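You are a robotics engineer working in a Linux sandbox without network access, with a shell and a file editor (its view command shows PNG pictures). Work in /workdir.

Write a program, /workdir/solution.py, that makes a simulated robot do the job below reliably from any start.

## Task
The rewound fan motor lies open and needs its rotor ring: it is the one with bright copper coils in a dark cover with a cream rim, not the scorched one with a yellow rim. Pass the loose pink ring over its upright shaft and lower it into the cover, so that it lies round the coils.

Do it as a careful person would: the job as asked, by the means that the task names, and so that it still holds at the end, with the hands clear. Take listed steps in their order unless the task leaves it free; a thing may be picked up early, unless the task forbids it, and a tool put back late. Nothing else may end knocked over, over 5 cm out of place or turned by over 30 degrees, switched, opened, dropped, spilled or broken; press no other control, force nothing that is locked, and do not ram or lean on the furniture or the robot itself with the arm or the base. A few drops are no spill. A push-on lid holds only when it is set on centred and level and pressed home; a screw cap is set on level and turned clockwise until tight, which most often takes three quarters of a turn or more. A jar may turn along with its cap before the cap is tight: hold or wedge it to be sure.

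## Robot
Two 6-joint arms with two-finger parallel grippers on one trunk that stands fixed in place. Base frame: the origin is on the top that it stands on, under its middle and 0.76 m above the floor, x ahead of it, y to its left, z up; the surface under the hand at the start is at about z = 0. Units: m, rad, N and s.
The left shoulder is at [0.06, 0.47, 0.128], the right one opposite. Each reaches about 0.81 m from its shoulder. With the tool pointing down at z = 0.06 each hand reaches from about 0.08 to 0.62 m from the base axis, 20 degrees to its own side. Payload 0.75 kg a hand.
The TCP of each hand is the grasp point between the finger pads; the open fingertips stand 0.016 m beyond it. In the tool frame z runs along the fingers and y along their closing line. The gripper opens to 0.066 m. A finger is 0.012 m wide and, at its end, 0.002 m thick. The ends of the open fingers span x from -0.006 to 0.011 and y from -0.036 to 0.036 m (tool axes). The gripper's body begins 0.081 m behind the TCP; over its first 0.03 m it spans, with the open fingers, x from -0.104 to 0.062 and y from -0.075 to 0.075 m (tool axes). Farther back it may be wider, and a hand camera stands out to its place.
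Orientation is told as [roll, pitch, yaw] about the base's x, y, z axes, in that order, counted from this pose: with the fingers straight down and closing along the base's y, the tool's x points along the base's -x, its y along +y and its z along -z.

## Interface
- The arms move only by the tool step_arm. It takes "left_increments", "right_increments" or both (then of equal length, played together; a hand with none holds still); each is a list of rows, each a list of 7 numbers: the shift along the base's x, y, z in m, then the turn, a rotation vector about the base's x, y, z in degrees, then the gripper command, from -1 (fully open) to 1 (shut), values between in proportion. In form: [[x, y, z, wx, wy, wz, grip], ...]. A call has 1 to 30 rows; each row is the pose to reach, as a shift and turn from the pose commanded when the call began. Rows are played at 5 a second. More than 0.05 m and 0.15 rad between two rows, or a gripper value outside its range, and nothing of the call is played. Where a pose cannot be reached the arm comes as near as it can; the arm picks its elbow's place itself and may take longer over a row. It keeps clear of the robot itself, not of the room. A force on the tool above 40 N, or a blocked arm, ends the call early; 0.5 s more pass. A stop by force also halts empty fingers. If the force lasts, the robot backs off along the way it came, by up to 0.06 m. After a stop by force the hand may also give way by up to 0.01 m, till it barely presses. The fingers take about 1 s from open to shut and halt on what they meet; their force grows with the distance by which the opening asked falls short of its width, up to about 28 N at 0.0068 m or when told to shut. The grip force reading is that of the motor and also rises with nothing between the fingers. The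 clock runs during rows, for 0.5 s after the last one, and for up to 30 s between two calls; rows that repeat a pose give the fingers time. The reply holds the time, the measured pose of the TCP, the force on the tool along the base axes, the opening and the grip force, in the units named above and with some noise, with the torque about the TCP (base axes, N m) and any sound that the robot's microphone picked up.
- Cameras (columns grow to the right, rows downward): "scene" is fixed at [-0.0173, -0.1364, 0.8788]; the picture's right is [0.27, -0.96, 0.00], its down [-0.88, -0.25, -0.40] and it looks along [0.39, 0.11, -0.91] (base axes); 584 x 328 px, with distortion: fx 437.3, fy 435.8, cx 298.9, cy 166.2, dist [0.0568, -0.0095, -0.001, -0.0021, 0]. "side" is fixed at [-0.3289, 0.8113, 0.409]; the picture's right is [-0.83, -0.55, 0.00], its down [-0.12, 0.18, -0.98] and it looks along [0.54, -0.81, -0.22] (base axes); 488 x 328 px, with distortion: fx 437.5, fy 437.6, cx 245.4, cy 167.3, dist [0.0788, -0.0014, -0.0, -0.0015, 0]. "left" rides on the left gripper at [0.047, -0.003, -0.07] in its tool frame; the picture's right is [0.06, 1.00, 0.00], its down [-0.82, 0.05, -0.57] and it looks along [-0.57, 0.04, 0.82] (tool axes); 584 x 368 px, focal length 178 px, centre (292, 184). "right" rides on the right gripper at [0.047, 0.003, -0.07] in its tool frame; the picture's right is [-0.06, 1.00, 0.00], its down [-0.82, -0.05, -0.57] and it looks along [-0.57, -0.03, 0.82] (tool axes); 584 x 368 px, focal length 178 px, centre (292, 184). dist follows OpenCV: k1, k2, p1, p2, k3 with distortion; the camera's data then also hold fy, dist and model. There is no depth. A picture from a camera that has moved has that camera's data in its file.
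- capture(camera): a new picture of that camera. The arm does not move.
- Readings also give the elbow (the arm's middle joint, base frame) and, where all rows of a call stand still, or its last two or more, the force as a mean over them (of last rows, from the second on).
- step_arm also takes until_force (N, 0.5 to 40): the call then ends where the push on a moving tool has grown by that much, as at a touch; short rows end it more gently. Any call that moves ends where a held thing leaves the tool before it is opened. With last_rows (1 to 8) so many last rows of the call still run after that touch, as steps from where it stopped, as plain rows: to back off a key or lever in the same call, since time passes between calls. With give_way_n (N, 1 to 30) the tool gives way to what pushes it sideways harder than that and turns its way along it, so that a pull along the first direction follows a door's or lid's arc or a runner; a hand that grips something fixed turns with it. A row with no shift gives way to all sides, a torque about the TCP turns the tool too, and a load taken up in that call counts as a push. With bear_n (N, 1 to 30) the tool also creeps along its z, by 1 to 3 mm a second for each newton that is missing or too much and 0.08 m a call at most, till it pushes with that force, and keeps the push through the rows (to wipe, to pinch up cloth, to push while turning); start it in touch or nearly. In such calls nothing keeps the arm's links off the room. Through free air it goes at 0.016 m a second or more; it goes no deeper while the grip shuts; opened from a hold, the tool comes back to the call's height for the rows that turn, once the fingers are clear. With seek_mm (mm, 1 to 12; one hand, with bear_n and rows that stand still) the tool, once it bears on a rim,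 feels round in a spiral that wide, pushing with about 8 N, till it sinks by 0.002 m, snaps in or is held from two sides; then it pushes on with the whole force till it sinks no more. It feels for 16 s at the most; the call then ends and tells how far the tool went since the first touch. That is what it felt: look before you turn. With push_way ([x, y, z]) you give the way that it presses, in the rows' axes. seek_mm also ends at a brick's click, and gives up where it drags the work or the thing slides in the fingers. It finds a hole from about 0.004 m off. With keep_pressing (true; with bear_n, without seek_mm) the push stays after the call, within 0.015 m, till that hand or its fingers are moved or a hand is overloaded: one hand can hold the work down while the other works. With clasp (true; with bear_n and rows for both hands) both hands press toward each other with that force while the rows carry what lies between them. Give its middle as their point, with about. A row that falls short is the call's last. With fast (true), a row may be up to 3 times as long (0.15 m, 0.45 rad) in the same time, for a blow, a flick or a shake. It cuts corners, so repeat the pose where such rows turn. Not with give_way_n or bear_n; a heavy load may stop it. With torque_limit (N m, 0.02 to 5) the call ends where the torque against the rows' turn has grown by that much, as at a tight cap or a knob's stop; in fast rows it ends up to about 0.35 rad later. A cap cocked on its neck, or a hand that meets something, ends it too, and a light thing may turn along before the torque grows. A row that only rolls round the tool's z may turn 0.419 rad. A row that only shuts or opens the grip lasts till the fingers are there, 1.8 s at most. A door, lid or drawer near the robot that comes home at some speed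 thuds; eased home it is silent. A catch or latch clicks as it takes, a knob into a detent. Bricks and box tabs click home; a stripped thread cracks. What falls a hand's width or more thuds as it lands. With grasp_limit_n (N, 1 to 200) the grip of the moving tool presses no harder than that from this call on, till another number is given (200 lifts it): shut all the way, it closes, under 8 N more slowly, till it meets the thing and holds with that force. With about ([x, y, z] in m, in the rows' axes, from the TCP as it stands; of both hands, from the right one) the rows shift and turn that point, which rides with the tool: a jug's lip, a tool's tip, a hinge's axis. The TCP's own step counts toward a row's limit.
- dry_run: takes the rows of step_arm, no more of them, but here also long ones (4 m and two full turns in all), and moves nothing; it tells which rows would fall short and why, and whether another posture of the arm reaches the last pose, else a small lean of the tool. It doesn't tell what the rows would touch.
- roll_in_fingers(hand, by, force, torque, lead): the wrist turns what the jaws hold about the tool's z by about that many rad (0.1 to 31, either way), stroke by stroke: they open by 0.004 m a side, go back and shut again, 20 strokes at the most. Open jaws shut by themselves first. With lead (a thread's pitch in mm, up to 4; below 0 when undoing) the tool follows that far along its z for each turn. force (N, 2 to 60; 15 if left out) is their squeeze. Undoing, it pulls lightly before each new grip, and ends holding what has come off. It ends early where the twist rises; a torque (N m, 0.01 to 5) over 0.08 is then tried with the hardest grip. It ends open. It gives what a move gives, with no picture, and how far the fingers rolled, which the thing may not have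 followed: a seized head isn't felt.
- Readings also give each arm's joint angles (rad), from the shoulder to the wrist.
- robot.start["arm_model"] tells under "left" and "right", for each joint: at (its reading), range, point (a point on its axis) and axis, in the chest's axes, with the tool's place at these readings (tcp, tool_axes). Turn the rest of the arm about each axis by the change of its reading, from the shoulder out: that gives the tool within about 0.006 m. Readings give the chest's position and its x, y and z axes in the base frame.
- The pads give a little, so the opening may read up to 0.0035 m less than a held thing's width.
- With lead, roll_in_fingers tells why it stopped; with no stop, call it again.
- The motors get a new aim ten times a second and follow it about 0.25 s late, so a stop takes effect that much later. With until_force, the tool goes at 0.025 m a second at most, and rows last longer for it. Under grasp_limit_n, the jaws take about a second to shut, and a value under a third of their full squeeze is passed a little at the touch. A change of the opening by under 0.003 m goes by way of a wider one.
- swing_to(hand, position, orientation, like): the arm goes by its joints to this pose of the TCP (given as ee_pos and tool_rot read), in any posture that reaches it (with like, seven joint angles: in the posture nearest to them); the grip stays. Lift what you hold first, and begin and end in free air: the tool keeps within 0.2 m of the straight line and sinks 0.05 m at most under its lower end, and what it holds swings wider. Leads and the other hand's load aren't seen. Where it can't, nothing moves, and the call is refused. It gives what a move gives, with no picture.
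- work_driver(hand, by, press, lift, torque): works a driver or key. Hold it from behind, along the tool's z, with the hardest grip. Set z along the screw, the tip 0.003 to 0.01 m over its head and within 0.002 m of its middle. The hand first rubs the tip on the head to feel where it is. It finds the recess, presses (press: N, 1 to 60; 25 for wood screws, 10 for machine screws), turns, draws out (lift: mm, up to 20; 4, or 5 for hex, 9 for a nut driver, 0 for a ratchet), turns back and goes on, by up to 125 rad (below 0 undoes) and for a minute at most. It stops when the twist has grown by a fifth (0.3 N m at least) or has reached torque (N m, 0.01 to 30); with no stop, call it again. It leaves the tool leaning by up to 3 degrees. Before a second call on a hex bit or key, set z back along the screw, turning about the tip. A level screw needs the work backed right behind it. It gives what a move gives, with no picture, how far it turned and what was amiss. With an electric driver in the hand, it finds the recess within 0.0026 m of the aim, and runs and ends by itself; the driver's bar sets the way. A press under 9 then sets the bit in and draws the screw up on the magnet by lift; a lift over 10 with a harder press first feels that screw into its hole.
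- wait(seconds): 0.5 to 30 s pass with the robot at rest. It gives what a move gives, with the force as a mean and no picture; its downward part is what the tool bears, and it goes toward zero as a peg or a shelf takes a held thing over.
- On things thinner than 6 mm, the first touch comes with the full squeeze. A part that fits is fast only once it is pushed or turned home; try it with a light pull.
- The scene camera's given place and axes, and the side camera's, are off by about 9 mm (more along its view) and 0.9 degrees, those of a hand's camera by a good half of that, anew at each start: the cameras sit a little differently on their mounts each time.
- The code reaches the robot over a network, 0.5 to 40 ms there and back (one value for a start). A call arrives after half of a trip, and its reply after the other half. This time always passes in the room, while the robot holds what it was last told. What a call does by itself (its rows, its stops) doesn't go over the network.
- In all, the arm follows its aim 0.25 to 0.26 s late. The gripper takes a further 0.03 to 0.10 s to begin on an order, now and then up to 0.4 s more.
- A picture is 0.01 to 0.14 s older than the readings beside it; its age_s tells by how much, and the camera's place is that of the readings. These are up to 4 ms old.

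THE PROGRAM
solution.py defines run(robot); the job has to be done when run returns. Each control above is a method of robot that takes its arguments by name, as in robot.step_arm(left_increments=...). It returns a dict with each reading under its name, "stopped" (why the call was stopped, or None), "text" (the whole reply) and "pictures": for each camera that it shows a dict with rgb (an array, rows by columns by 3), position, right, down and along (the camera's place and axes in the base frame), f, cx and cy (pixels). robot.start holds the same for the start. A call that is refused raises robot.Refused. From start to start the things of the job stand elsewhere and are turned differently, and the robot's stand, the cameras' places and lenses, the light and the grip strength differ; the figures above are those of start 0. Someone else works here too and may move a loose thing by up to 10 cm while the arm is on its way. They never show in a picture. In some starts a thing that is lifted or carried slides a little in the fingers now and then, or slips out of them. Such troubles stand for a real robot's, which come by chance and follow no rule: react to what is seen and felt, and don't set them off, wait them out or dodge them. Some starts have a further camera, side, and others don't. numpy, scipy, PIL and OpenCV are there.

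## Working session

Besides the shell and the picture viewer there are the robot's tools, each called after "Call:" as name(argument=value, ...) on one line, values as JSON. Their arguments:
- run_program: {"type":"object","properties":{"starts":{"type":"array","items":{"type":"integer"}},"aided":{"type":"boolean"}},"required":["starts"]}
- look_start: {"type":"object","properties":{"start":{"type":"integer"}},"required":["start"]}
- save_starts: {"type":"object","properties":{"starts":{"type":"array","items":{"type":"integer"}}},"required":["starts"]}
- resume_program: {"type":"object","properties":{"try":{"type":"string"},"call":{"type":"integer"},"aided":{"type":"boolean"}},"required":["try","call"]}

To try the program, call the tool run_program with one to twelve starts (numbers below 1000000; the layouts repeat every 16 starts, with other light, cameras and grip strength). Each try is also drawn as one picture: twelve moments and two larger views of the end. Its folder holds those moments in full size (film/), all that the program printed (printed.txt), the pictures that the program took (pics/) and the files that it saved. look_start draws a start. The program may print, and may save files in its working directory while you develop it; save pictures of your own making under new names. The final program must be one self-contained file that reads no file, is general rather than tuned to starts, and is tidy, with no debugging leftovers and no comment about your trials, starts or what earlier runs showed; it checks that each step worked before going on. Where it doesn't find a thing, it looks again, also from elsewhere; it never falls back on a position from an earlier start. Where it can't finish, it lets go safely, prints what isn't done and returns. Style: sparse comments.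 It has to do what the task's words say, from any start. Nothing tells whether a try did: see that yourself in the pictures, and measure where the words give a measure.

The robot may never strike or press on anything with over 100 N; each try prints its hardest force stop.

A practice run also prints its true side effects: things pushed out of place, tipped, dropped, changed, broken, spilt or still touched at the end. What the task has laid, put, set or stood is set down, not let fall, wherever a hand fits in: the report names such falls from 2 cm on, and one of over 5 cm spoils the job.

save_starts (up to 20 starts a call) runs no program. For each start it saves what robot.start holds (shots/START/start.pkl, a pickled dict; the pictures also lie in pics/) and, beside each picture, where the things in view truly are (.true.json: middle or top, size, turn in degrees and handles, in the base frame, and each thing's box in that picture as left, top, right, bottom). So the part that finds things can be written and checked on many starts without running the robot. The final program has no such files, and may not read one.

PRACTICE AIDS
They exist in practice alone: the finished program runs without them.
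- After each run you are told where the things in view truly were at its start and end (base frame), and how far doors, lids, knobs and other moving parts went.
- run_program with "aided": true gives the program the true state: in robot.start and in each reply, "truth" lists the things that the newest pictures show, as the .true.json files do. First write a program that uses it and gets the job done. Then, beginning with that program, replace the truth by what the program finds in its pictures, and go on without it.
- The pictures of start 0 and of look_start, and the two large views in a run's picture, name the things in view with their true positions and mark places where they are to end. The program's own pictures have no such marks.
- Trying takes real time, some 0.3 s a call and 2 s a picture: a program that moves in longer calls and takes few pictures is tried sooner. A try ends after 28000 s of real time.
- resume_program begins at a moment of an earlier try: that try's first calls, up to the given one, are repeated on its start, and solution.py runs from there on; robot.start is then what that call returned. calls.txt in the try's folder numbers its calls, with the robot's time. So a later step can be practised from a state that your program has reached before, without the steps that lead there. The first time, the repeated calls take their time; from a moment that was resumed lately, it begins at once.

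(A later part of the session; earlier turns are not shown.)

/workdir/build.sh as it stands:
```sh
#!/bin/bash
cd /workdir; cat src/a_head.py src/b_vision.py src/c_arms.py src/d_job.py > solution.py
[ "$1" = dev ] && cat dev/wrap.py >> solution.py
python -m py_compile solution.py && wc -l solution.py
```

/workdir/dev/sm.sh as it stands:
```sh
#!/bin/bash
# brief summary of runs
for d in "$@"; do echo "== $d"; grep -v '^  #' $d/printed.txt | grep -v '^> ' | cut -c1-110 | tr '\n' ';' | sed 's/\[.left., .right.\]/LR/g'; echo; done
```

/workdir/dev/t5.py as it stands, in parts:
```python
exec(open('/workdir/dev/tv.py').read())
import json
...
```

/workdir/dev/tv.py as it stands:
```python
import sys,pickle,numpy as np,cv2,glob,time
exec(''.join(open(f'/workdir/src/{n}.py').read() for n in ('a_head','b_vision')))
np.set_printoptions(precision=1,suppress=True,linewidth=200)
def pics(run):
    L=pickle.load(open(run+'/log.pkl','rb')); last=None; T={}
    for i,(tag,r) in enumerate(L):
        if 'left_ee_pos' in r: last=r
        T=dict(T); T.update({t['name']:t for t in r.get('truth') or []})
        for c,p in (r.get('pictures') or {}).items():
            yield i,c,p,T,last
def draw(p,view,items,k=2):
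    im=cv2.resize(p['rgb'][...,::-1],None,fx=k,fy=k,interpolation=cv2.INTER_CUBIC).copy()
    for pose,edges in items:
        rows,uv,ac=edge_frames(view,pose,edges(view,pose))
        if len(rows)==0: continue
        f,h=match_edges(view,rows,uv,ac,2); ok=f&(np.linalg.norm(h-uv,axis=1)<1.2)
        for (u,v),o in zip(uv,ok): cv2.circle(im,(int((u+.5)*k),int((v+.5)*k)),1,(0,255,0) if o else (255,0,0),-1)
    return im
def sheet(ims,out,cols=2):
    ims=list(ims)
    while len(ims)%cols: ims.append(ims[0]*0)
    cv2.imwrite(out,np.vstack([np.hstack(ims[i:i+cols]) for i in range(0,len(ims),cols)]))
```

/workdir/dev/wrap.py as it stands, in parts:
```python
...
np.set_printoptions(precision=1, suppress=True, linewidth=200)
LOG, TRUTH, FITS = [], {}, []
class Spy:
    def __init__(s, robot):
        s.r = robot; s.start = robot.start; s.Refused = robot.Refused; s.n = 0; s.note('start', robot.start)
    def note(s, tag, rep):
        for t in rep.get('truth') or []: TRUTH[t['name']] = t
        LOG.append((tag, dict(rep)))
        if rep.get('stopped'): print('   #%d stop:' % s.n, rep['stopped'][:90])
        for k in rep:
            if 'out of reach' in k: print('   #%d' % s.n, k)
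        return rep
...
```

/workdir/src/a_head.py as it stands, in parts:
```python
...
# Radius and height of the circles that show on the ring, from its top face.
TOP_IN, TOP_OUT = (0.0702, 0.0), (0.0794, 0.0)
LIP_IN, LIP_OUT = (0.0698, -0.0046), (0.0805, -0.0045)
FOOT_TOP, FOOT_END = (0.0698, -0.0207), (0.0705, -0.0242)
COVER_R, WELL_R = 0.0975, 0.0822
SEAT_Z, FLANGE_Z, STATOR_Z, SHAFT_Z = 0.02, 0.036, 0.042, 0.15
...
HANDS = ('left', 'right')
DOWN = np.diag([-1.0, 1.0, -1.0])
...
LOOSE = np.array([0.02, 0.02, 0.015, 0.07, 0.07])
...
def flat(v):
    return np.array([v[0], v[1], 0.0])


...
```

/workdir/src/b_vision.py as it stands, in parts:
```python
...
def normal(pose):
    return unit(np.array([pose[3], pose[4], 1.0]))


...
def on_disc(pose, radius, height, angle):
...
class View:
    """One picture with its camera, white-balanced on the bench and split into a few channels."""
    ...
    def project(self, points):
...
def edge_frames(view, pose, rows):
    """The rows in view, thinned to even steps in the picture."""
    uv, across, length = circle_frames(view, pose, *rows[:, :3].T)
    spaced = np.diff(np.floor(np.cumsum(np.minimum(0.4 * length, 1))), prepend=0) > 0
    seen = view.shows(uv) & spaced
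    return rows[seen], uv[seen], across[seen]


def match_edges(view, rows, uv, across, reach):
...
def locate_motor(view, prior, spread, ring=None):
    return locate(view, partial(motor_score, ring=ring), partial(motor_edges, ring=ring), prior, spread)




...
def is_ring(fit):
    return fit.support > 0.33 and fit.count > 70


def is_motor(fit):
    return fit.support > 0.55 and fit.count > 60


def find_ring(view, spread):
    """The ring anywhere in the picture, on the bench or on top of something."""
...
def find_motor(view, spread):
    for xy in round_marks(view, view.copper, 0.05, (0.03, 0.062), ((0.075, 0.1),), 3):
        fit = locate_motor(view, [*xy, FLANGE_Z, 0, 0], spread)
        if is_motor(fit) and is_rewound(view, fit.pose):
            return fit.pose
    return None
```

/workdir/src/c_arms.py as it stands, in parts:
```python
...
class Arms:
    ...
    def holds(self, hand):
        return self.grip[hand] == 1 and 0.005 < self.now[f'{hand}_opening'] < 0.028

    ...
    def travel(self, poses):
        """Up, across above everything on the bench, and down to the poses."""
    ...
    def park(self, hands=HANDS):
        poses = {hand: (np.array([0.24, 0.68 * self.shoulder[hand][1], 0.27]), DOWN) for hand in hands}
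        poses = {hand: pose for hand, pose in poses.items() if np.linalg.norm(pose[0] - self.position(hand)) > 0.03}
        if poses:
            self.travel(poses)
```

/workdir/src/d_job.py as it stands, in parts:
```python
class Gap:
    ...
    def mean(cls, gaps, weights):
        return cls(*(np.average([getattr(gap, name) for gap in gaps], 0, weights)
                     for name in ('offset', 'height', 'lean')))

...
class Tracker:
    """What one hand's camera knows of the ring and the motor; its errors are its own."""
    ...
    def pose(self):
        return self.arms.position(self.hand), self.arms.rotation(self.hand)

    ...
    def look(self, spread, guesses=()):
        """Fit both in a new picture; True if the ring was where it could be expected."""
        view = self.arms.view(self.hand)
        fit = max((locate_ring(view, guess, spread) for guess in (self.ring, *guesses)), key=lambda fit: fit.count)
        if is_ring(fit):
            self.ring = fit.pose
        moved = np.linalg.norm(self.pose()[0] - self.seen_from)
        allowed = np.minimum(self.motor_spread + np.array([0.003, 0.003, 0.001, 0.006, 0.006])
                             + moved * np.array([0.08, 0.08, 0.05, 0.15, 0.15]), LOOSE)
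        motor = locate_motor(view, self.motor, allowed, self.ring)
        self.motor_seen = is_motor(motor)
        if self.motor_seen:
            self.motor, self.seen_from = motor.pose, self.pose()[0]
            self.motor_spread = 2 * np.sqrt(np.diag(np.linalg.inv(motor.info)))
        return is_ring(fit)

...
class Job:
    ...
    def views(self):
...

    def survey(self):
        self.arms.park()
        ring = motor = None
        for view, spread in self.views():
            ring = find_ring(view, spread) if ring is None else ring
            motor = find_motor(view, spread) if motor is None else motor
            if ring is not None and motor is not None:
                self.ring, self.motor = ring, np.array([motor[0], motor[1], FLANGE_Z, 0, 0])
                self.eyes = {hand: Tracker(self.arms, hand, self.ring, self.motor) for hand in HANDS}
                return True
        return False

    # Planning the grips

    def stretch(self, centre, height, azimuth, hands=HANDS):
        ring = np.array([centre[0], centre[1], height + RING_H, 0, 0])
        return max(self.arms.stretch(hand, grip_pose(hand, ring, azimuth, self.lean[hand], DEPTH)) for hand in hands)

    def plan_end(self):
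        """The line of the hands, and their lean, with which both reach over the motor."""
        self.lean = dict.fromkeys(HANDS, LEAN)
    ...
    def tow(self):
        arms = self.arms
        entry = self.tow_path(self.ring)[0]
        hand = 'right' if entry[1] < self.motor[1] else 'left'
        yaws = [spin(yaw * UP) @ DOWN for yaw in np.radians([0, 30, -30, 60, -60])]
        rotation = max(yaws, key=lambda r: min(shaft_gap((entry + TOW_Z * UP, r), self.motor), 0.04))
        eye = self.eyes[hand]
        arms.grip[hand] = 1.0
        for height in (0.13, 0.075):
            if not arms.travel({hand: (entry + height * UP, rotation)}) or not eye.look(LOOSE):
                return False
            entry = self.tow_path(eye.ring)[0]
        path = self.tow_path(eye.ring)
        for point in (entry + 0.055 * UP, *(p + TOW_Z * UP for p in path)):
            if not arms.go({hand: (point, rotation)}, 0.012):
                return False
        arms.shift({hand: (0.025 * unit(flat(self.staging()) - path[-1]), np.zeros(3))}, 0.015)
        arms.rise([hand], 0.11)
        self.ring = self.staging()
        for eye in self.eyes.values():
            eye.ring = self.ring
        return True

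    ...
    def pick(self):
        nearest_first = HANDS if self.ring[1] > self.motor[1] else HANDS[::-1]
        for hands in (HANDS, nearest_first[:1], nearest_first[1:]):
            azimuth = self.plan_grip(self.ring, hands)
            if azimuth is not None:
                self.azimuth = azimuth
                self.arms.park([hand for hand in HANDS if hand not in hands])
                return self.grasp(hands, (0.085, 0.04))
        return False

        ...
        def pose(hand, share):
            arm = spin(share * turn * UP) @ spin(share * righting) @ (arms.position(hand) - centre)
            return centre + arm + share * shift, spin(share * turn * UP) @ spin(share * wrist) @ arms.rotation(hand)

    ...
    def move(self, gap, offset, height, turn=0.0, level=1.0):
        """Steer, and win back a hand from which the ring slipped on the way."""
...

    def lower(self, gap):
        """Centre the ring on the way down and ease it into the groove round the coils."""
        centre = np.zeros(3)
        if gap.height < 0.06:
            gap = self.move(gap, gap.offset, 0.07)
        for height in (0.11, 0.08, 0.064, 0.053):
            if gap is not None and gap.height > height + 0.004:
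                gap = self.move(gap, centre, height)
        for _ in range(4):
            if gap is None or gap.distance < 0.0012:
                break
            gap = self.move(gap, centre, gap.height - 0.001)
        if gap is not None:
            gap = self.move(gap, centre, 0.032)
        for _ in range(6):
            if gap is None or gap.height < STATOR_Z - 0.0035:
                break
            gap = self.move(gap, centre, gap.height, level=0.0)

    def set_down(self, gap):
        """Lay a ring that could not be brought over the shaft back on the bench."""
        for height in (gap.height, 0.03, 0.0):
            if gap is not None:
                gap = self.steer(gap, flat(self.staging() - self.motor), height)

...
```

Call:
run_program(starts=[1,8,5,6], aided=true)

```text
start 1: the program ran to its end; ended at 113 s after 74 calls; force stops 0; side effects: none; picture: runs/019_start1/film.png
truly, at the start (base frame, m): old fan rotor ring middle [0.311, -0.136, 0.012], turned -7.0 degrees; rewound fan bottom cover middle [0.34, 0.07, 0.018], turned 90.0 degrees; rewound fan stator middle [0.34, 0.07, 0.077], turned 90.0 degrees; thin screwdriver middle [0.471, 0.126, 0.006], turned -143.0 degrees; hexagonal pot middle [0.493, 0.215, 0.02], turned 96.0 degrees; slot insulating paper middle [0.5, -0.162, 0.0]; grey fan top cover middle [0.308, 0.372, 0.073], turned 130.0 degrees; plastic tub middle [0.35, -0.36, 0.043], turned 90.0 degrees; combination pliers handle middle [0.42, 0.307, 0.007], turned to 0.0 degrees (shut 0.0, open 32.0); grey fan stator middle [0.308, 0.372, 0.093], turned 130.0 degrees; combination pliers middle [0.401, 0.314, 0.007], turned -144.0 degrees; grey fan bottom cover middle [0.308, 0.372, 0.034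], turned 130.0 degrees; leather wallet middle [0.528, -0.262, 0.014], turned 76.0 degrees; finned motor housing middle [0.592, -0.035, 0.067], turned 90.0 degrees; short screwdriver middle [0.474, 0.302, 0.01], turned -128.0 degrees; notebook middle [0.34, 0.409, 0.008], turned 50.0 degrees
truly, at the end (base frame, m): old fan rotor ring middle [0.34, 0.07, 0.032], turned -32.0 degrees; rewound fan bottom cover middle [0.341, 0.071, 0.018], turned 91.0 degrees; grey fan top cover middle [0.308, 0.372, 0.073], turned 130.0 degrees; grey fan stator middle [0.308, 0.372, 0.093], turned 130.0 degrees; grey fan bottom cover middle [0.308, 0.372, 0.034], turned 130.0 degrees; plastic tub middle [0.35, -0.36, 0.043], turned 90.0 degrees; notebook middle [0.34, 0.409, 0.008], turned 50.0 degrees; combination pliers middle [0.401, 0.314, 0.007], turned -144.0 degrees; combination pliers handle middle [0.42, 0.307, 0.007], turned to 0.0 degrees (shut 0.0, open 32.0); pin punch middle [0.46, 0.4, 0.004], turned -137.0 degrees; steel scale pan middle [0.41, 0.546, 0.056], turned 90.0 degrees; rewound fan stator middle [0.341, 0.071, 0.077], turned 91.0 degrees; short screwdriver middle [0.474, 0.302, 0.01], turned -128.0 degrees; wire scale middle [0.344, 0.575, 0.017], turned 70.0 degrees; hexagonal pot middle [0.493, 0.215, 0.02], turned 96.0 degrees; old capacitor middle [0.478, 0.49, 0.01], turned 62.0 degrees
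truly, parts that move: combination pliers handle turns from 0 (shut) to 32 (open) degrees: 0 at the start, 0 to 0 on the way, 0 at the end
3,0.8] r0.53/254 m0.00/0 z23 o43.9 F[ 1 -3  5]
  #34 r T[-125 -192   0 t0] [-123.7 -193.5 0.2 l0.2,0.2] r0.61/337 m0.21/13 z21 o44.3 F[2 2 5]
< grasp True az105/90 ['left', 'right']
> thread #35 t46
  #36 l T[-127 -190   0 t0] [-140.8 -183.1 8.3 l0.3,0.9] r0.51/228 m0.00/0 z20 o14.4 F[-2  6  1]
  #37 r T[-127 -190   0 t0] [-124.9 -191.8 0.3 l0.2,0.2] r0.64/352 m0.00/0 z21 o13.8 F[-2 -1  3]
  #39 l T[-120 -175  64 t4] [-134.1 -169.3 71.4 l-0.4,5.3] r0.43/137 m0.39/13 z80 o11.2 F[  1  -8 -10]
  #40 r T[-120 -175  65 t4] [-116.2 -175.4 64.3 l-0.6,3.6] r0.63/359 m0.29/7 z93 o12.9 F[ -2   8 -11]
  #42 l T[ -66 -109 173 t3] [-68.9 -106.9 173.8 l-2.2,2.0] r0.53/180 m0.86/108 z192 o11.2 F[  1  -6 -12]
  #43 r T[ -65 -109 174 t2] [-63.2 -110.1 170.4 l-1.3,0.7] r0.61/348 m0.77/134 z201 o12.4 F[-9 -9 -8]
  #45 l T[   1   -4 170 t2] [1.0 -3.0 172.7 l1.1,-2.6] r0.53/288 m0.81/176 z208 o10.8 F[ 12 -15   1]
  #46 r T[   1   -3 170 t2] [-0.3 -3.8 173.0 l0.6,-1.7] r0.61/321 m0.84/185 z193 o11.4 F[-13 -20 -12]
< thread [0.3 -3.4 172.8 l0.8,-2.2] az90/90 ['left', 'right']
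> lower #46 t65
  #48 l T[  -1    3 113 t1] [-1.3 4.0 114.2 l0.6,-0.7] r0.54/293 m0.81/191 z149 o10.6 F[ 10 -11   1]
  #49 r T[  -1    3 112 t1] [-2.4 2.5 114.4 l-0.1,0.0] r0.59/326 m0.81/203 z138 o11.6 F[2 4 2]
  #51 l T[  -1    1  85 t3] [-0.9 3.2 85.7 l0.6,-3.2] r0.42/235 m0.81/188 z124 o10.7 F[ 2 -2  3]
  #52 r T[  -1    1  83 t4] [-1.8 1.2 85.8 l0.4,-2.6] r0.57/295 m0.74/190 z106 o10.8 F[0 5 3]
  #54 l T[   1    0  62 t2] [1.0 1.2 62.9 l0.3,-1.7] r0.45/253 m0.79/165 z100 o10.9 F[ 2 -4  5]
  #55 r T[   1   -1  61 t2] [0.0 -0.9 63.0 l-0.1,-1.3] r0.54/298 m0.74/165 z86 o11.3 F[2 6 2]
  #57 l T[   0   -1  52 t1] [0.7 1.9 53.9 l0.5,-1.5] r0.39/218 m0.71/91 z89 o10.5 F[ 2 -3  4]
  #58 r T[   0   -1  51 t1] [-1.1 -1.4 53.2 l-0.3,-0.1] r0.51/286 m0.69/74 z78 o11.7 F[2 6 2]
  #60 l T[   0    0  31 t0] [0.3 3.2 31.4 l0.5,-1.5] r0.32/177 m0.55/22 z66 o10.4 F[ 2 -3  4]
  #61 l T[  -1    0  30 t0] [-0.4 2.7 30.6 l0.7,-0.4] r0.34/189 m0.59/23 z66 o10.4 F[ 2 -3  4]
  #62 r T[  -1    0  29 t0] [-2.3 -1.7 31.1 l-0.3,0.7] r0.39/218 m0.66/27 z58 o11.8 F[2 6 2]
< lower None az90/90 ['left', 'right']
> inspect #65 t98
  #68 l T[  -1   -1  20 t0] [1.1 0.8 23.6 l3.8,1.1] r0.38/140 r0.37/135 r0.36/132 m0.81/95 z151 o19.4 F[ 0 -2  6]
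  #69 r T[  -1   -1  20 t0] [-0.6 -2.3 23.0 l-0.5,-0.6] r0.49/190 r0.47/182 r0.43/168 m0.82/101 z145 o20.0 F[12 17  3]
< inspect [0.2 -0.8 23.3 l1.6,0.3] az90/90 []
The ring lies round the coils.

start 8: the program ran to its end; ended at 120 s after 81 calls; force stops 0; side effects: none; picture: runs/019_start8/film.png
truly, at the start (base frame, m): old fan rotor ring middle [0.266, -0.108, 0.012], turned 178.0 degrees; rewound fan bottom cover middle [0.34, 0.17, 0.018], turned 90.0 degrees; slot insulating paper middle [0.5, -0.062, 0.0]; rewound fan stator middle [0.34, 0.17, 0.077], turned 90.0 degrees; plastic tub middle [0.35, -0.26, 0.043], turned 90.0 degrees; leather wallet middle [0.528, -0.162, 0.014], turned 76.0 degrees; finned motor housing middle [0.592, 0.065, 0.067], turned 90.0 degrees; grey fan top cover middle [0.308, 0.472, 0.073], turned 130.0 degrees; grey fan stator middle [0.308, 0.472, 0.093], turned 130.0 degrees; hexagonal pot middle [0.493, 0.315, 0.02], turned 96.0 degrees; grey fan bottom cover middle [0.308, 0.472, 0.034], turned 130.0 degrees; combination pliers handle middle [0.419, 0.408, 0.007], turned to 0.0 degrees (shut 0.0, open 32.0); thin screwdriver middle [0.471, 0.226, 0.006], turned -143.0 degrees; combination pliers middle [0.401, 0.414, 0.007], turned -144.0 degrees; short screwdriver middle [0.474, 0.402, 0.01], turned -128.0 degrees; notebook middle [0.34, 0.509, 0.008], turned 50.0 degrees
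truly, at the end (base frame, m): old fan rotor ring middle [0.341, 0.171, 0.032], turned 129.0 degrees; rewound fan bottom cover middle [0.34, 0.17, 0.018], turned 90.0 degrees; grey fan top cover middle [0.308, 0.472, 0.073], turned 130.0 degrees; plastic tub middle [0.35, -0.26, 0.043], turned 90.0 degrees; grey fan stator middle [0.308, 0.472, 0.093], turned 130.0 degrees; grey fan bottom cover middle [0.308, 0.472, 0.034], turned 130.0 degrees; rewound fan stator middle [0.34, 0.17, 0.078], turned 90.0 degrees; combination pliers middle [0.401, 0.414, 0.007], turned -144.0 degrees; combination pliers handle middle [0.419, 0.408, 0.007], turned to 0.0 degrees (shut 0.0, open 32.0); notebook middle [0.34, 0.509, 0.008], turned 50.0 degrees; hexagonal pot middle [0.493, 0.315, 0.02], turned 96.0 degrees; oil can middle [0.255, -0.64, 0.093], turned 110.0 degrees; parts tray middle [0.43, -0.5, 0.013], turned 90.0 degrees; thin screwdriver middle [0.471, 0.226, 0.006], turned -143.0 degrees; short screwdriver middle [0.474, 0.402, 0.01], turned -128.0 degrees; pin punch middle [0.46, 0.5, 0.004], turned -137.0 degrees
truly, parts that move: combination pliers handle turns from 0 (shut) to 32 (open) degrees: 0 at the start, 0 to 0 on the way, 0 at the end
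161  72 t2] [-124.1 -174.6 72.3 l2.3,-1.5] r0.75/424 m0.21/8 z95 o12.5 F[  2  17 -10]
  #42 l T[ -79  -94 175 t4] [-84.2 -90.7 174.0 l-0.8,3.7] r0.56/254 m0.91/115 z194 o11.0 F[ -1  -9 -10]
  #43 r T[ -79  -94 176 t4] [-84.9 -91.1 175.6 l-0.5,3.1] r0.70/388 m0.86/119 z208 o14.3 F[ -8 -11 -13]
  #45 l T[ -11  -38 177 t2] [-14.1 -38.5 178.6 l-1.6,-2.6] r0.58/320 m0.94/211 z204 o12.6 F[-14   0 -11]
  #46 r T[ -10  -38 177 t2] [-13.2 -37.8 179.9 l-0.9,-1.1] r0.69/389 m0.85/126 z204 o12.4 F[-12 -19 -11]
< thread [-13.6 -38.1 179.2 l-1.3,-1.9] az70/70 ['left', 'right']
> lower #46 t63
  #48 l T[  -1  -14 112 t2] [-1.6 -11.9 113.3 l-1.0,-2.1] r0.62/340 m0.88/211 z139 o12.7 F[ -1 -10   4]
  #49 r T[  -1  -13 111 t2] [-3.0 -13.4 113.2 l-0.8,-1.1] r0.65/365 m0.85/185 z138 o12.3 F[-4 -2 -2]
  #51 l T[   0   -2  77 t1] [0.2 -0.8 78.0 l-0.4,-1.5] r0.56/305 m0.87/212 z104 o12.6 F[  0 -11   4]
  #52 r T[   0   -2  76 t1] [-0.8 -1.7 76.8 l-0.3,-1.5] r0.62/355 m0.77/184 z103 o12.4 F[ -8 -16  -6]
  #54 l T[   1    1  65 t1] [1.7 1.6 65.5 l0.3,0.7] r0.54/287 m0.83/188 z90 o12.0 F[  1 -11   5]
  #55 r T[   1    1  64 t1] [0.7 0.2 64.6 l0.3,0.6] r0.62/347 m0.77/172 z94 o13.0 F[2 9 1]
  #57 l T[   1    2  51 t0] [1.5 2.8 51.8 l0.4,-0.6] r0.48/258 m0.73/72 z76 o12.1 F[ 2 -9  3]
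  #58 r T[   0    2  50 t0] [-0.4 0.1 51.7 l0.1,0.2] r0.56/314 m0.80/113 z79 o12.9 F[ 8 19  2]
  #60 l T[  -1    1  48 t1] [0.7 2.0 49.1 l0.3,-1.2] r0.45/244 m0.68/57 z75 o12.0 F[-2 -8  1]
  #61 r T[  -1    0  47 t1] [-2.1 -0.8 49.6 l-0.1,0.3] r0.53/296 m0.71/61 z76 o12.9 F[ 8 21  3]
  #63 l T[  -1    0  47 t1] [0.0 1.5 47.8 l0.3,-1.2] r0.46/248 m0.65/47 z74 o12.0 F[-10  -5  -1]
  #64 r T[  -1    0  46 t1] [-2.0 -1.2 48.6 l0.1,0.4] r0.51/284 m0.67/53 z75 o12.8 F[-3  1 -4]
  #66 l T[   2   -1  35 t1] [3.6 0.5 34.1 l-0.5,-0.9] r0.28/149 m0.76/29 z60 o11.9 F[ 0 -9  5]
  #67 l T[   2   -1  34 t1] [3.6 0.5 34.1 l-0.5,-0.9] r0.26/142 m0.79/30 z60 o11.9 F[ 0 -9  5]
  #68 r T[   2   -1  34 t1] [0.8 -1.9 38.6 l-0.2,0.4] r0.26/150 m0.69/29 z64 o13.1 F[ 2 10  1]
  #69 r T[   2   -1  34 t1] [0.8 -1.9 38.6 l-0.2,0.4] r0.27/151 m0.62/26 z64 o13.1 F[ 2 10  1]
< lower None az70/70 ['left', 'right']
> inspect #72 t105
  #75 l T[   1    1  20 t0] [1.4 2.8 23.6 l0.3,0.3] r0.50/188 r0.53/189 r0.52/189 m0.88/110 z144 o19.9 F[14 -5  3]
  #76 r T[   1    1  20 t0] [-0.5 -1.2 26.2 l-0.2,1.4] r0.66/180 r0.66/180 r0.67/182 m0.85/100 z147 o19.9 F[ 9 20  2]
< inspect [0.5 0.8 24.9 l0.0,0.9] az70/70 []
The ring lies round the coils.

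start 5: the program ran to its end; ended at 117 s after 80 calls; force stops 0; side effects: none; picture: runs/019_start5/film.png
truly, at the start (base frame, m): old fan rotor ring middle [0.297, -0.24, 0.012], turned -17.0 degrees; rewound fan bottom cover middle [0.34, 0.02, 0.018], turned 90.0 degrees; rewound fan stator middle [0.34, 0.02, 0.077], turned 90.0 degrees; thin screwdriver middle [0.471, 0.076, 0.006], turned -143.0 degrees; hexagonal pot middle [0.493, 0.165, 0.02], turned 96.0 degrees; grey fan top cover middle [0.308, 0.322, 0.073], turned 130.0 degrees; combination pliers handle middle [0.419, 0.258, 0.007], turned to 0.0 degrees (shut 0.0, open 32.0); grey fan stator middle [0.308, 0.322, 0.093], turned 130.0 degrees; combination pliers middle [0.401, 0.264, 0.007], turned -144.0 degrees; grey fan bottom cover middle [0.308, 0.322, 0.034], turned 130.0 degrees; short screwdriver middle [0.474, 0.252, 0.01], turned -128.0 degrees; plastic tub middle [0.35, -0.41, 0.043], turned 90.0 degrees; finned motor housing middle [0.592, -0.085, 0.067], turned 90.0 degrees; notebook middle [0.34, 0.359, 0.008], turned 50.0 degrees; slot insulating paper middle [0.5, -0.212, 0.0]; old fan top cover middle [0.653, 0.168, 0.057], turned 90.0 degrees
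truly, at the end (base frame, m): old fan rotor ring middle [0.342, 0.015, 0.032], turned -34.0 degrees; rewound fan bottom cover middle [0.341, 0.015, 0.018], turned 90.0 degrees; grey fan top cover middle [0.308, 0.322, 0.073], turned 130.0 degrees; grey fan stator middle [0.308, 0.322, 0.093], turned 130.0 degrees; grey fan bottom cover middle [0.308, 0.322, 0.034], turned 130.0 degrees; plastic tub middle [0.35, -0.41, 0.043], turned 90.0 degrees; notebook middle [0.34, 0.359, 0.008], turned 50.0 degrees; combination pliers middle [0.401, 0.264, 0.007], turned -144.0 degrees; combination pliers handle middle [0.419, 0.258, 0.007], turned to 0.0 degrees (shut 0.0, open 32.0); steel scale pan middle [0.41, 0.496, 0.056], turned 90.0 degrees; wire scale middle [0.343, 0.525, 0.017], turned 70.0 degrees; pin punch middle [0.46, 0.35, 0.004], turned -137.0 degrees; short screwdriver middle [0.474, 0.252, 0.01], turned -128.0 degrees; old capacitor middle [0.478, 0.44, 0.01], turned 62.0 degrees; leather wallet middle [0.528, -0.312, 0.014], turned 76.0 degrees; slot insulating paper middle [0.5, -0.212, 0.0]
truly, parts that move: combination pliers handle turns from 0 (shut) to 32 (open) degrees: 0 at the start, 0 to 0 on the way, 0 at the end
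12.3 F[-1  3  5]
  #38 r T[-136 -183   0 t0] [-133.7 -181.4 3.9 l0.8,0.7] r0.75/437 m0.00/0 z21 o12.8 F[-1 -3  8]
  #40 l T[-128 -166  62 t5] [-139.9 -174.9 64.8 l-2.7,5.6] r0.50/170 m0.29/10 z76 o10.1 F[  2  -3 -10]
  #41 r T[-128 -166  63 t5] [-123.0 -165.4 65.2 l0.4,5.4] r0.71/434 m0.87/20 z93 o12.9 F[ -2   5 -14]
  #43 l T[ -71 -101 168 t2] [-78.4 -99.0 167.4 l-1.0,0.7] r0.49/195 m0.72/78 z188 o11.0 F[  0   4 -15]
  #44 r T[ -71 -100 169 t2] [-68.1 -103.5 167.8 l1.6,0.1] r0.76/463 m0.91/143 z202 o10.5 F[ -9 -13  -7]
  #46 l T[   5   -1 176 t4] [4.2 0.0 177.9 l1.9,-4.1] r0.51/267 m0.82/172 z202 o12.6 F[ 16 -16  -1]
  #47 r T[   4   -1 176 t5] [2.7 -0.7 177.8 l1.8,-3.6] r0.75/452 m0.89/194 z206 o9.8 F[-12 -20  -7]
< thread [3.5 -0.3 177.9 l1.9,-3.9] az90/90 ['left', 'right']
> lower #47 t63
  #49 l T[  -1    5 113 t3] [-0.9 6.6 113.6 l0.8,-2.6] r0.50/264 m0.80/180 z137 o12.5 F[ 15 -10  -1]
  #50 r T[  -1    5 112 t3] [-2.4 5.1 113.7 l0.4,-2.4] r0.75/455 m0.87/213 z145 o10.1 F[2 1 6]
  #52 l T[  -1    2  88 t4] [-0.5 3.6 88.1 l-0.9,-3.9] r0.46/250 m0.75/178 z115 o13.2 F[5 2 1]
  #53 r T[  -1    2  87 t4] [-1.0 1.7 88.5 l-0.9,-4.0] r0.63/380 m0.85/217 z118 o9.4 F[0 0 6]
  #55 l T[   0    0  63 t2] [0.3 0.7 63.0 l-0.5,-1.7] r0.50/269 m0.79/170 z88 o12.7 F[4 0 2]
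  #56 r T[   0    0  61 t2] [-0.5 -0.6 62.7 l-0.5,-1.7] r0.66/398 m0.85/181 z96 o10.0 F[0 0 6]
  #58 l T[  -1    1  51 t0] [-0.6 2.2 52.5 l0.2,-0.5] r0.47/245 m0.68/71 z74 o12.2 F[-3  9 -2]
  #59 r T[  -1    1  50 t0] [-1.7 -0.1 52.3 l0.1,0.7] r0.64/387 m0.84/113 z88 o10.1 F[-1 -2  4]
  #61 l T[  -1    1  50 t0] [-0.7 2.7 51.5 l0.5,-0.5] r0.43/215 m0.67/67 z72 o12.1 F[-4  9 -3]
  #62 r T[  -1    1  49 t0] [-1.7 -0.1 51.0 l0.2,0.8] r0.68/410 m0.82/103 z86 o10.1 F[-1  0  3]
  #64 l T[   0    1  47 t0] [-0.3 2.4 48.9 l0.6,-0.4] r0.44/224 m0.58/45 z69 o12.1 F[-6 12 -4]
  #65 r T[   0    1  47 t0] [-0.9 -0.1 48.4 l0.1,0.6] r0.63/383 m0.86/86 z84 o10.1 F[2 3 4]
  #67 l T[   2   -1  35 t0] [1.7 0.6 37.0 l-0.3,-1.0] r0.35/178 m0.59/23 z57 o12.1 F[3 1 3]
  #68 r T[   3   -1  35 t1] [1.8 -1.5 36.3 l-0.7,0.7] r0.48/291 m0.77/37 z71 o10.1 F[2 2 9]
< lower None az90/90 ['left', 'right']
> inspect #71 t103
  #74 l T[   1    0  20 t0] [2.0 2.7 25.5 l1.0,-1.2] r0.43/165 r0.48/184 r0.43/164 m0.79/97 z144 o20.1 F[ 12 -14   3]
  #75 r T[   1    0  20 t0] [0.1 -1.8 26.3 l-1.4,2.4] r0.57/161 r0.54/152 r0.55/152 m0.85/110 z145 o20.2 F[ 8 10  0]
< inspect [1.0 0.5 25.9 l-0.2,0.6] az90/90 []
The ring lies round the coils.

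start 6: the program ran to its end; ended at 109 s after 71 calls; force stops 0; side effects: none; picture: runs/019_start6/film.png
truly, at the start (base frame, m): old fan rotor ring middle [0.288, -0.103, 0.012], turned -76.0 degrees; rewound fan bottom cover middle [0.34, 0.12, 0.018], turned 90.0 degrees; rewound fan stator middle [0.34, 0.12, 0.077], turned 90.0 degrees; slot insulating paper middle [0.5, -0.112, 0.0]; grey fan top cover middle [0.308, 0.422, 0.073], turned 130.0 degrees; finned motor housing middle [0.592, 0.015, 0.067], turned 90.0 degrees; thin screwdriver middle [0.471, 0.176, 0.006], turned -143.0 degrees; grey fan stator middle [0.308, 0.422, 0.093], turned 130.0 degrees; hexagonal pot middle [0.493, 0.265, 0.02], turned 96.0 degrees; combination pliers handle middle [0.419, 0.358, 0.007], turned to 0.0 degrees (shut 0.0, open 32.0); grey fan bottom cover middle [0.308, 0.422, 0.034], turned 130.0 degrees; plastic tub middle [0.35, -0.31, 0.043], turned 90.0 degrees; combination pliers middle [0.401, 0.364, 0.007], turned -144.0 degrees; leather wallet middle [0.528, -0.212, 0.014], turned 76.0 degrees; short screwdriver middle [0.474, 0.352, 0.01], turned -128.0 degrees; notebook middle [0.34, 0.459, 0.008], turned 50.0 degrees
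truly, at the end (base frame, m): old fan rotor ring middle [0.34, 0.121, 0.032], turned -80.0 degrees; rewound fan bottom cover middle [0.341, 0.122, 0.018], turned 90.0 degrees; grey fan top cover middle [0.308, 0.422, 0.073], turned 130.0 degrees; grey fan stator middle [0.308, 0.422, 0.093], turned 130.0 degrees; plastic tub middle [0.35, -0.31, 0.043], turned 90.0 degrees; grey fan bottom cover middle [0.308, 0.422, 0.034], turned 130.0 degrees; notebook middle [0.34, 0.459, 0.008], turned 50.0 degrees; combination pliers middle [0.401, 0.364, 0.007], turned -144.0 degrees; combination pliers handle middle [0.419, 0.358, 0.007], turned to 0.0 degrees (shut 0.0, open 32.0); rewound fan stator middle [0.341, 0.122, 0.077], turned 90.0 degrees; hexagonal pot middle [0.493, 0.265, 0.02], turned 96.0 degrees; short screwdriver middle [0.474, 0.352, 0.01], turned -128.0 degrees; pin punch middle [0.46, 0.45, 0.004], turned -137.0 degrees; thin screwdriver middle [0.471, 0.176, 0.006], turned -143.0 degrees; parts tray middle [0.43, -0.55, 0.013], turned 90.0 degrees; steel scale pan middle [0.41, 0.596, 0.056], turned 90.0 degrees
truly, parts that move: combination pliers handle turns from 0 (shut) to 32 (open) degrees: 0 at the start, 0 to 0 on the way, 0 at the end
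3.9 F[ 0 -4  5]
  #31 r T[-115 -209   0 t0] [-133.3 -177.5 -3.3 l-0.2,-1.1] r0.64/359 m0.08/7 z23 o44.4 F[0 1 6]
< grasp True az105/90 ['left', 'right']
> thread #32 t43
  #33 l T[-115 -205   0 t0] [-127.6 -173.4 1.5 l2.2,-0.7] r0.62/331 m0.00/0 z22 o15.2 F[-2  0 10]
  #34 r T[-115 -205   0 t0] [-133.4 -173.2 -3.1 l-0.2,-1.0] r0.62/340 m0.24/11 z21 o13.1 F[-4 -9  5]
  #36 l T[-113 -192  69 t2] [-125.6 -161.6 69.9 l2.3,2.0] r0.45/190 m0.70/14 z87 o11.2 F[ -1  -4 -11]
  #37 r T[-113 -192  70 t2] [-132.9 -159.6 66.3 l0.3,0.7] r0.58/324 m0.13/11 z93 o12.2 F[  2   6 -14]
  #39 l T[ -57 -131 181 t5] [-50.5 -133.9 180.7 l-3.1,4.0] r0.55/204 m0.88/160 z196 o10.5 F[ -3   1 -10]
  #40 r T[ -57 -131 182 t5] [-55.3 -133.1 177.7 l-2.4,2.8] r0.58/330 m0.70/163 z209 o13.7 F[ -8 -13 -11]
  #42 l T[ -15  -22 175 t1] [-14.0 -22.7 176.9 l-0.9,-1.3] r0.55/266 m0.92/206 z199 o11.8 F[ 11 -12  -1]
  #43 r T[ -15  -21 175 t1] [-14.9 -23.7 178.6 l-0.8,0.2] r0.57/291 m0.77/140 z197 o11.6 F[-10 -21 -10]
< thread [-14.4 -23.2 177.8 l-0.8,-0.6] az90/90 ['left', 'right']
> lower #43 t61
  #45 l T[  -5    2 116 t4] [-5.1 4.0 117.9 l-1.2,-4.3] r0.59/320 m0.87/205 z146 o12.7 F[ 0 -4  3]
  #46 r T[  -5    2 115 t4] [-5.8 1.4 119.5 l-1.9,-2.4] r0.46/207 m0.82/205 z134 o10.5 F[-1 -2  2]
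  #48 l T[   0    0  78 t2] [0.4 1.8 78.7 l0.6,-2.4] r0.54/290 m0.87/210 z106 o12.4 F[ 0 -3  5]
  #49 r T[   0    0  77 t2] [-0.9 -0.3 79.9 l0.1,-1.3] r0.49/238 m0.68/169 z98 o11.1 F[2 3 2]
  #51 l T[   1    0  62 t1] [0.6 1.4 63.1 l0.8,-0.9] r0.60/320 m0.88/191 z89 o12.5 F[ 0 -4  6]
  #52 r T[   0    0  62 t1] [-0.7 -1.3 65.1 l0.1,0.4] r0.44/224 m0.66/152 z84 o11.5 F[2 3 2]
  #54 l T[   0    1  48 t1] [0.8 2.4 48.9 l0.1,-1.3] r0.49/260 m0.60/43 z75 o12.2 F[ 1 -3  2]
  #55 r T[   0    1  47 t1] [-1.0 -0.7 50.8 l-0.5,-0.2] r0.43/216 m0.62/71 z70 o11.4 F[ 7 11  3]
  #57 l T[   0    0  34 t0] [1.7 2.1 35.8 l0.0,-0.7] r0.36/185 m0.66/25 z59 o12.0 F[ 0 -4  5]
  #58 r T[   0    0  33 t0] [-0.7 -2.3 37.3 l-0.3,0.2] r0.27/138 m0.72/29 z57 o11.5 F[-4 -6  3]
  #59 r T[   0    0  33 t0] [-0.7 -2.3 37.3 l-0.3,0.2] r0.28/144 m0.62/25 z57 o11.5 F[-4 -6  3]
< lower None az90/90 ['left', 'right']
> inspect #62 t94
  #65 l T[  -1   -1  20 t0] [1.4 -1.0 22.2 l2.4,0.5] r0.46/154 r0.45/148 r0.35/122 m0.89/103 z146 o20.0 F[-11   8  -2]
  #66 r T[  -1   -1  20 t0] [-0.5 -2.0 22.9 l-0.5,-1.1] r0.39/161 r0.40/164 r0.39/161 m0.82/106 z144 o19.9 F[15 22  4]
< inspect [0.4 -1.5 22.5 l0.9,-0.3] az90/90 []
The ring lies round the coils.
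```

```bash
cd /workdir; for s in 1 5 6 8; do head -n 9 runs/019_start$s/printed.txt | grep -v survey| cut -c1-130; done; cat > dev/mv.py <<'E'
import pickle,sys,numpy as np
for run in sys.argv[1:]:
    L=pickle.load(open(run+'/log.pkl','rb')); last={}
    for i,(tag,r) in enumerate(L):
        for t in r.get('truth') or []:
            n=t['name']
            if n=='old fan rotor ring': continue
            c=np.array(t['centre'])
            if n in last and np.abs(c-last[n]).max()>0.0015: print(run,i,n,last[n],c)
            if n not in last or np.abs(c-last[n]).max()>0.0015: last[n]=c
E
python dev/mv.py runs/019_* runs/018_*
```

```text
> tow #4 t3
  #8 r T[ -29 -206   0 t0] [-37.1 -192.5 -2.0 l-0.0,-0.4] r0.73/180 m0.48/112 z130 o0.0 F[1 1 5]
  #10 r T[ -29 -206   0 t0] [-27.0 -202.6 -2.3 l2.2,-0.5] r0.73/201 m0.78/76 z76 o0.0 F[2 2 6]
< tow True az90/90 []
> grasp #18 t24
  #24 l T[-125 -192   0 t0] [-141.0 -186.9 8.6 l0.9,1.5] r0.67/296 m0.24/11 z105 o43.9 F[ 1 -5  5]
  #25 r T[-125 -192   0 t0] [-121.5 -192.4 1.8 l0.0,0.5] r0.79/333 m0.24/20 z105 o44.3 F[-1 -3  2]
> tow #4 t4
  #8 r T[ -43 -260   0 t0] [-34.5 -259.2 4.0 l2.5,1.4] r0.83/177 m0.81/151 z129 o0.0 F[3 1 5]
  #10 r T[ -43 -260   0 t0] [-35.0 -260.0 3.3 l1.7,0.7] r0.84/240 m0.90/85 z76 o0.0 F[2 2 6]
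< tow True az90/90 []
> grasp #19 t24
  #25 l T[-136 -183   0 t0] [-143.6 -191.2 3.9 l-2.7,1.0] r0.71/312 m0.33/15 z104 o44.3 F[-2  4  1]
  #26 r T[-136 -183   0 t0] [-131.7 -182.8 3.7 l0.4,0.9] r0.80/305 m0.62/44 z106 o44.2 F[-1 -4  3]
> tow #4 t4
  #8 r T[ -52 -223   0 t0] [-74.6 -188.2 -6.2 l2.0,-0.8] r0.60/160 m0.29/59 z130 o0.2 F[1 1 5]
  #10 r T[ -52 -223   0 t0] [-74.0 -189.7 -8.5 l2.0,-1.4] r0.76/199 m0.11/16 z74 o0.2 F[1 2 6]
< tow True az90/90 []
> grasp #16 t22
  #22 l T[-115 -209   0 t0] [-131.7 -177.5 1.0 l2.3,-0.2] r0.77/308 m0.42/14 z107 o43.9 F[ 1 -3  6]
  #23 r T[-115 -209   0 t0] [-134.4 -175.5 -0.7 l-0.4,-0.7] r0.73/310 m0.19/12 z105 o44.4 F[-2 -5  2]
> tow #3 t3
  #7 r T[ -74 -278   0 t0] [-71.7 -292.1 4.3 l0.8,-0.3] r0.82/223 m0.51/76 z129 o0.1 F[-1  0  4]
  #9 r T[ -74 -278   0 t0] [-71.0 -291.5 3.3 l0.4,0.5] r0.70/325 m0.41/45 z76 o0.1 F[0 2 6]
< tow True az90/70 []
> grasp #18 t24
  #24 l T[-139 -176   0 t0] [-131.9 -173.3 0.4 l-0.4,-1.6] r0.74/288 m0.57/13 z108 o44.3 F[ 0 -4  5]
  #25 r T[-139 -176   0 t0] [-130.8 -190.5 1.9 l1.2,0.9] r0.78/311 m0.18/10 z103 o44.3 F[ -4 -10   2]
runs/019_start5 69 rewound fan bottom cover [0.34  0.02  0.018] [0.341 0.015 0.018]
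runs/019_start5 69 rewound fan stator [0.34  0.02  0.077] [0.341 0.015 0.078]
runs/019_start6 60 rewound fan bottom cover [0.34  0.12  0.018] [0.341 0.122 0.018]
runs/019_start6 60 rewound fan stator [0.34  0.12  0.077] [0.341 0.122 0.077]
```

```bash
cd /workdir; export OMP_NUM_THREADS=1 OPENBLAS_NUM_THREADS=1; cat > dev/ba.py <<'E'
exec(open('/workdir/dev/tv.py').read())
from scipy.sparse import lil_matrix
np.set_printoptions(precision=2,suppress=True,linewidth=200)
data=[]
for run in sys.argv[1:]:
    L=pickle.load(open(run+'/log.pkl','rb'))
    for i,c,p,T,last in pics(run):
        f=L[i][1].get('fit')
        if f is None or not(f[2] and f[3]): continue
        tr=np.array(T['old fan rotor ring']['centre'])-[*T['rewound fan bottom cover']['centre'][:2],FLANGE_Z]
        data.append(dict(v=View(p,last[c+'_opening']),r=f[0],m=f[1],tr=tr,c=c,tilt=T['old fan rotor ring']['tilt']))
print(len(data))
names=['TOP_IN','TOP_OUT','LIP_IN','LIP_OUT','FOOT_TOP','FOOT_END']
G=np.array([globals()[n] for n in names]+[(COVER_R,0),(WELL_R,0)]); G0=G.copy()
free=np.ones((8,2),bool); free[[0,1,6],1]=False
def kind(rows): return np.array([np.argmin(np.abs(G-r[:2]).sum(1)) for r in rows])
for it in range(3):
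    for n,g in zip(names,G): globals()[n]=tuple(g)
    COVER_R,WELL_R=G[6,0],G[7,0]
    for d in data:
        d['obs']=[]
        for key,edges in (('r',ring_edges),('m',partial(motor_edges,ring=d['r']))):
            rows=edges(d['v'],d[key])
            if key=='m': rows[rows[:,0]<0.09,1]=G[7,1]
            rows,uv,ac=edge_frames(d['v'],d[key],rows); fo,h=match_edges(d['v'],rows,uv,ac,4 if it==0 else 3)
            d['obs'].append((kind(rows[fo]),rows[fo,2],h[fo],ac[fo],rows[fo,4],len(rows)))
    def one(d,x,G):
        out=[]
        for k,(kd,a,h,ac,ch,_) in enumerate(d['obs']):
            m=((d['v'].project(on_disc(x[5*k:5*k+5],G[kd,0],G[kd,1],a))-h)*ac).sum(1)/0.7
            out.append(0.4*np.sign(m)*np.sqrt(np.log1p(m*m)))
        n=normal(x[5:]); e=x[:3]-0.01225*normal(x[:5])-x[5:8]; hh=e@n; e=e-hh*n
        lat=(e[:2]-d['tr'][:2])/(0.0006+0.05*np.linalg.norm(d['tr'][:2]))
        return np.concatenate(out+[lat,[(hh-d['tr'][2])/(0.0007+0.01*np.linalg.norm(d['tr'][:2]))]])
    ng=free.sum(); X=[np.r_[d['r'],d['m']] for d in data]
    for gn in range(6):
        H=np.zeros((ng,ng)); b=np.zeros(ng); keep=[]
        for d,x in zip(data,X):
            r0=one(d,x,G); J=np.zeros((len(r0),10+ng))
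            for j in range(10): y=x.copy(); y[j]+=1e-6; J[:,j]=(one(d,y,G)-r0)/1e-6
            for j in range(ng): g=G.copy(); v=g[free]; v[j]+=1e-6; g[free]=v; J[:,10+j]=(one(d,x,g)-r0)/1e-6
            A=J.T@J; gr=J.T@r0; Ai=np.linalg.inv(A[:10,:10]+np.diag(1/np.tile([.003]*3+[.02]*2,2)**2))
            H+=A[10:,10:]-A[10:,:10]@Ai@A[:10,10:]; b+=gr[10:]-A[10:,:10]@Ai@gr[:10]; keep.append((Ai,A[:10,10:],gr[:10]))
        H+=np.eye(ng)/0.001**2; b+=(G-G0)[free]/0.001**2
        dg=-0.7*np.linalg.solve(H,b); v=G[free]+dg; G[free]=v
        X=[x-0.7*Ai@(gr+B@dg/0.7) for x,(Ai,B,gr) in zip(X,keep)]
    for d,x in zip(data,X): d['r'],d['m']=x[:5],x[5:]
    print((G*1e3).ravel())
    R={}
    for d,x in zip(data,X):
        for k,(kd,a,h,ac,ch,_) in enumerate(d['obs']):
            m=((d['v'].project(on_disc(x[5*k:5*k+5],G[kd,0],G[kd,1],a))-h)*ac).sum(1)
            for q,c,e in zip(kd,ch,m): R.setdefault((int(q),int(c)),[]).append(e)
    print({k:(len(v),round(float(np.median(v)),1),round(float(np.mean(np.abs(v)<1.2)),2)) for k,v in sorted(R.items())})
    E=np.array([one(d,x,G)[-3:] for d,x in zip(data,X)]); print('rel',E.std(0))
E
time python dev/ba.py runs/018_start2 runs/019_start*
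```

```text
78
[ 70.2    0.    79.56   0.    69.8   -4.58  80.85  -4.25  69.53 -20.28  71.08 -24.76  96.73   0.    81.5   -0.1 ]
{(0, 1): (3118, 0.0, 0.9), (0, 2): (2802, 0.0, 0.96), (1, 1): (3492, -0.1, 0.86), (1, 2): (1590, 0.0, 0.99), (2, 0): (4987, 0.0, 0.91), (3, 0): (3406, -0.0, 0.97), (4, 0): (4353, -0.0, 0.91), (5, 0): (4298, -0.0, 0.9), (6, 2): (6911, -0.0, 0.97), (7, 2): (5812, 0.0, 0.98)}
rel [0.41 0.38 0.33]
[ 70.12   0.    79.47   0.    69.7   -4.57  80.79  -4.15  69.39 -20.18  71.06 -24.79  96.66   0.    81.44  -0.1 ]
{(0, 1): (2901, 0.0, 0.93), (0, 2): (2700, 0.0, 0.97), (1, 1): (3062, -0.1, 0.91), (1, 2): (1575, 0.0, 1.0), (2, 0): (4637, 0.0, 0.93), (3, 0): (3295, -0.0, 0.97), (4, 0): (4146, 0.0, 0.94), (5, 0): (4009, -0.0, 0.92), (6, 2): (6589, -0.0, 0.98), (7, 2): (5724, 0.0, 0.99)}
rel [0.38 0.36 0.31]
[ 70.09   0.    79.44   0.    69.66  -4.56  80.78  -4.07  69.36 -20.16  71.05 -24.79  96.65   0.    81.43  -0.1 ]
{(0, 1): (2896, 0.0, 0.92), (0, 2): (2675, 0.0, 0.97), (1, 1): (3070, -0.1, 0.9), (1, 2): (1580, 0.0, 1.0), (2, 0): (4616, 0.0, 0.94), (3, 0): (3297, -0.0, 0.98), (4, 0): (4156, 0.0, 0.94), (5, 0): (4033, -0.0, 0.93), (6, 2): (6578, -0.0, 0.98), (7, 2): (5713, 0.0, 0.99)}
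rel [0.38 0.35 0.31]
real	0m39.483s
user	0m37.440s
sys	0m1.302s
```

```bash
cd /workdir; cat > dev/ed.py <<'E'
class F:
    def __init__(s,p): s.p='/workdir/'+p; s.t=open(s.p).read()
    def sub(s,a,b):
        assert s.t.count(a)==1,(a,s.t.count(a)); s.t=s.t.replace(a,b); return s
    def span(s,a,b,new):
        i=s.t.index(a); j=s.t.index(b,i) if b else len(s.t); s.t=s.t[:i]+new+s.t[j:]; return s
    def save(s): open(s.p,'w').write(s.t)
E
python - <<'E'
exec(open('/workdir/dev/ed.py').read())
f=F('src/a_head.py')
f.span("TOP_IN, TOP_OUT","SEAT_Z","""TOP_IN, TOP_OUT = (0.0701, 0.0), (0.0794, 0.0)
LIP_IN, LIP_OUT = (0.0697, -0.0046), (0.0808, -0.0041)
FOOT_TOP, FOOT_END = (0.0694, -0.0202), (0.071, -0.0248)
COVER_R, WELL_R = 0.0967, 0.0814
""").save()
f=F('src/b_vision.py')
f.sub("return fit.support > 0.33 and fit.count > 70","return fit.support > 0.4 and fit.count > 70 or fit.support > 0.25 and fit.count > 135").save()
f=F('src/d_job.py')
f.sub("""        self.motor_seen = is_motor(motor)
""","""        if not is_motor(motor) and self.pose()[0][2] > 0.12:
            elsewhere = find_motor(view, LOOSE)
            if elsewhere is not None:
                motor = locate_motor(view, elsewhere, LOOSE, self.ring)
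        self.motor_seen = is_motor(motor)
""")
f.span("    def survey(self)","    # Planning",'''    def note(self, ring, motor):
        self.ring, self.motor = ring, np.array([motor[0], motor[1], FLANGE_Z, 0, 0])
        self.eyes = {hand: Tracker(self.arms, hand, self.ring, self.motor) for hand in HANDS}

    def survey(self):
        """Find both things, then check them from close above."""
        self.arms.park()
        ring = motor = None
        for view, spread in self.views():
            ring = find_ring(view, spread) if ring is None else ring
            motor = find_motor(view, spread) if motor is None else motor
            if ring is not None and motor is not None:
                break
        else:
            return False
        self.note(ring, motor)
        hand = self.nearest_hands()[0]
        way = flat(ring - motor)
        spot = flat(motor) + min(0.5, 0.1 / max(np.linalg.norm(way), 0.1)) * way + [0.04, 0, 0.23]
        self.arms.travel({hand: (spot, DOWN)})
        eye = self.eyes[hand]
        eye.look(LOOSE)
        if eye.motor_seen:
            self.note(eye.ring, eye.motor)
        return True

    def nearest_hands(self):
        return HANDS if self.ring[1] > self.motor[1] else HANDS[::-1]

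''')
f.sub("""        nearest_first = HANDS if self.ring[1] > self.motor[1] else HANDS[::-1]
        for hands in (HANDS, nearest_first[:1], nearest_first[1:]):""","""        for hands in (HANDS, *([hand] for hand in self.nearest_hands())):""")
f.sub("hand = 'right' if entry[1] < self.motor[1] else 'left'","hand = self.nearest_hands()[0]")
f.span("    def lower(self","    def set_down",'''    def lower(self, gap):
        """Centre the ring on the way down and ease it into the groove round the coils."""
        centre = np.zeros(3)
        if gap.height < 0.06:
            gap = self.move(gap, gap.offset, 0.07)
        for _ in range(12):
            if gap is None or gap.height < 0.046 or gap.height < 0.057 and gap.distance < 0.0012:
                break
            floor = 0.054 if gap.distance < 0.008 else 0.07
            height = max(floor, 0.025 + 0.45 * gap.height) if gap.height > floor + 0.003 else gap.height - 0.0015
            gap = self.move(gap, centre, height)
        if gap is not None:
            gap = self.move(gap, centre, 0.032)
        for _ in range(6):
            if gap is None or gap.height < STATOR_Z - 0.004:
                break
            gap = self.move(gap, centre, gap.height - 0.001, level=0.0)

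''')
f.save()
f=F('dev/wrap.py')
f.sub("LOG, TRUTH, FITS = [], {}, []","LOG, TRUTH, FITS = [], {}, []\n_print = print\ndef print(*a):\n    with open('trace.txt', 'a') as f: _print(*a, file=f)\n    if not str(a[0]).startswith((' ', '<', '>')): _print(*a)").save()
E
sed -i 's/printed.txt/trace.txt/' dev/sm.sh; ./build.sh dev
```

```text
888 solution.py
```

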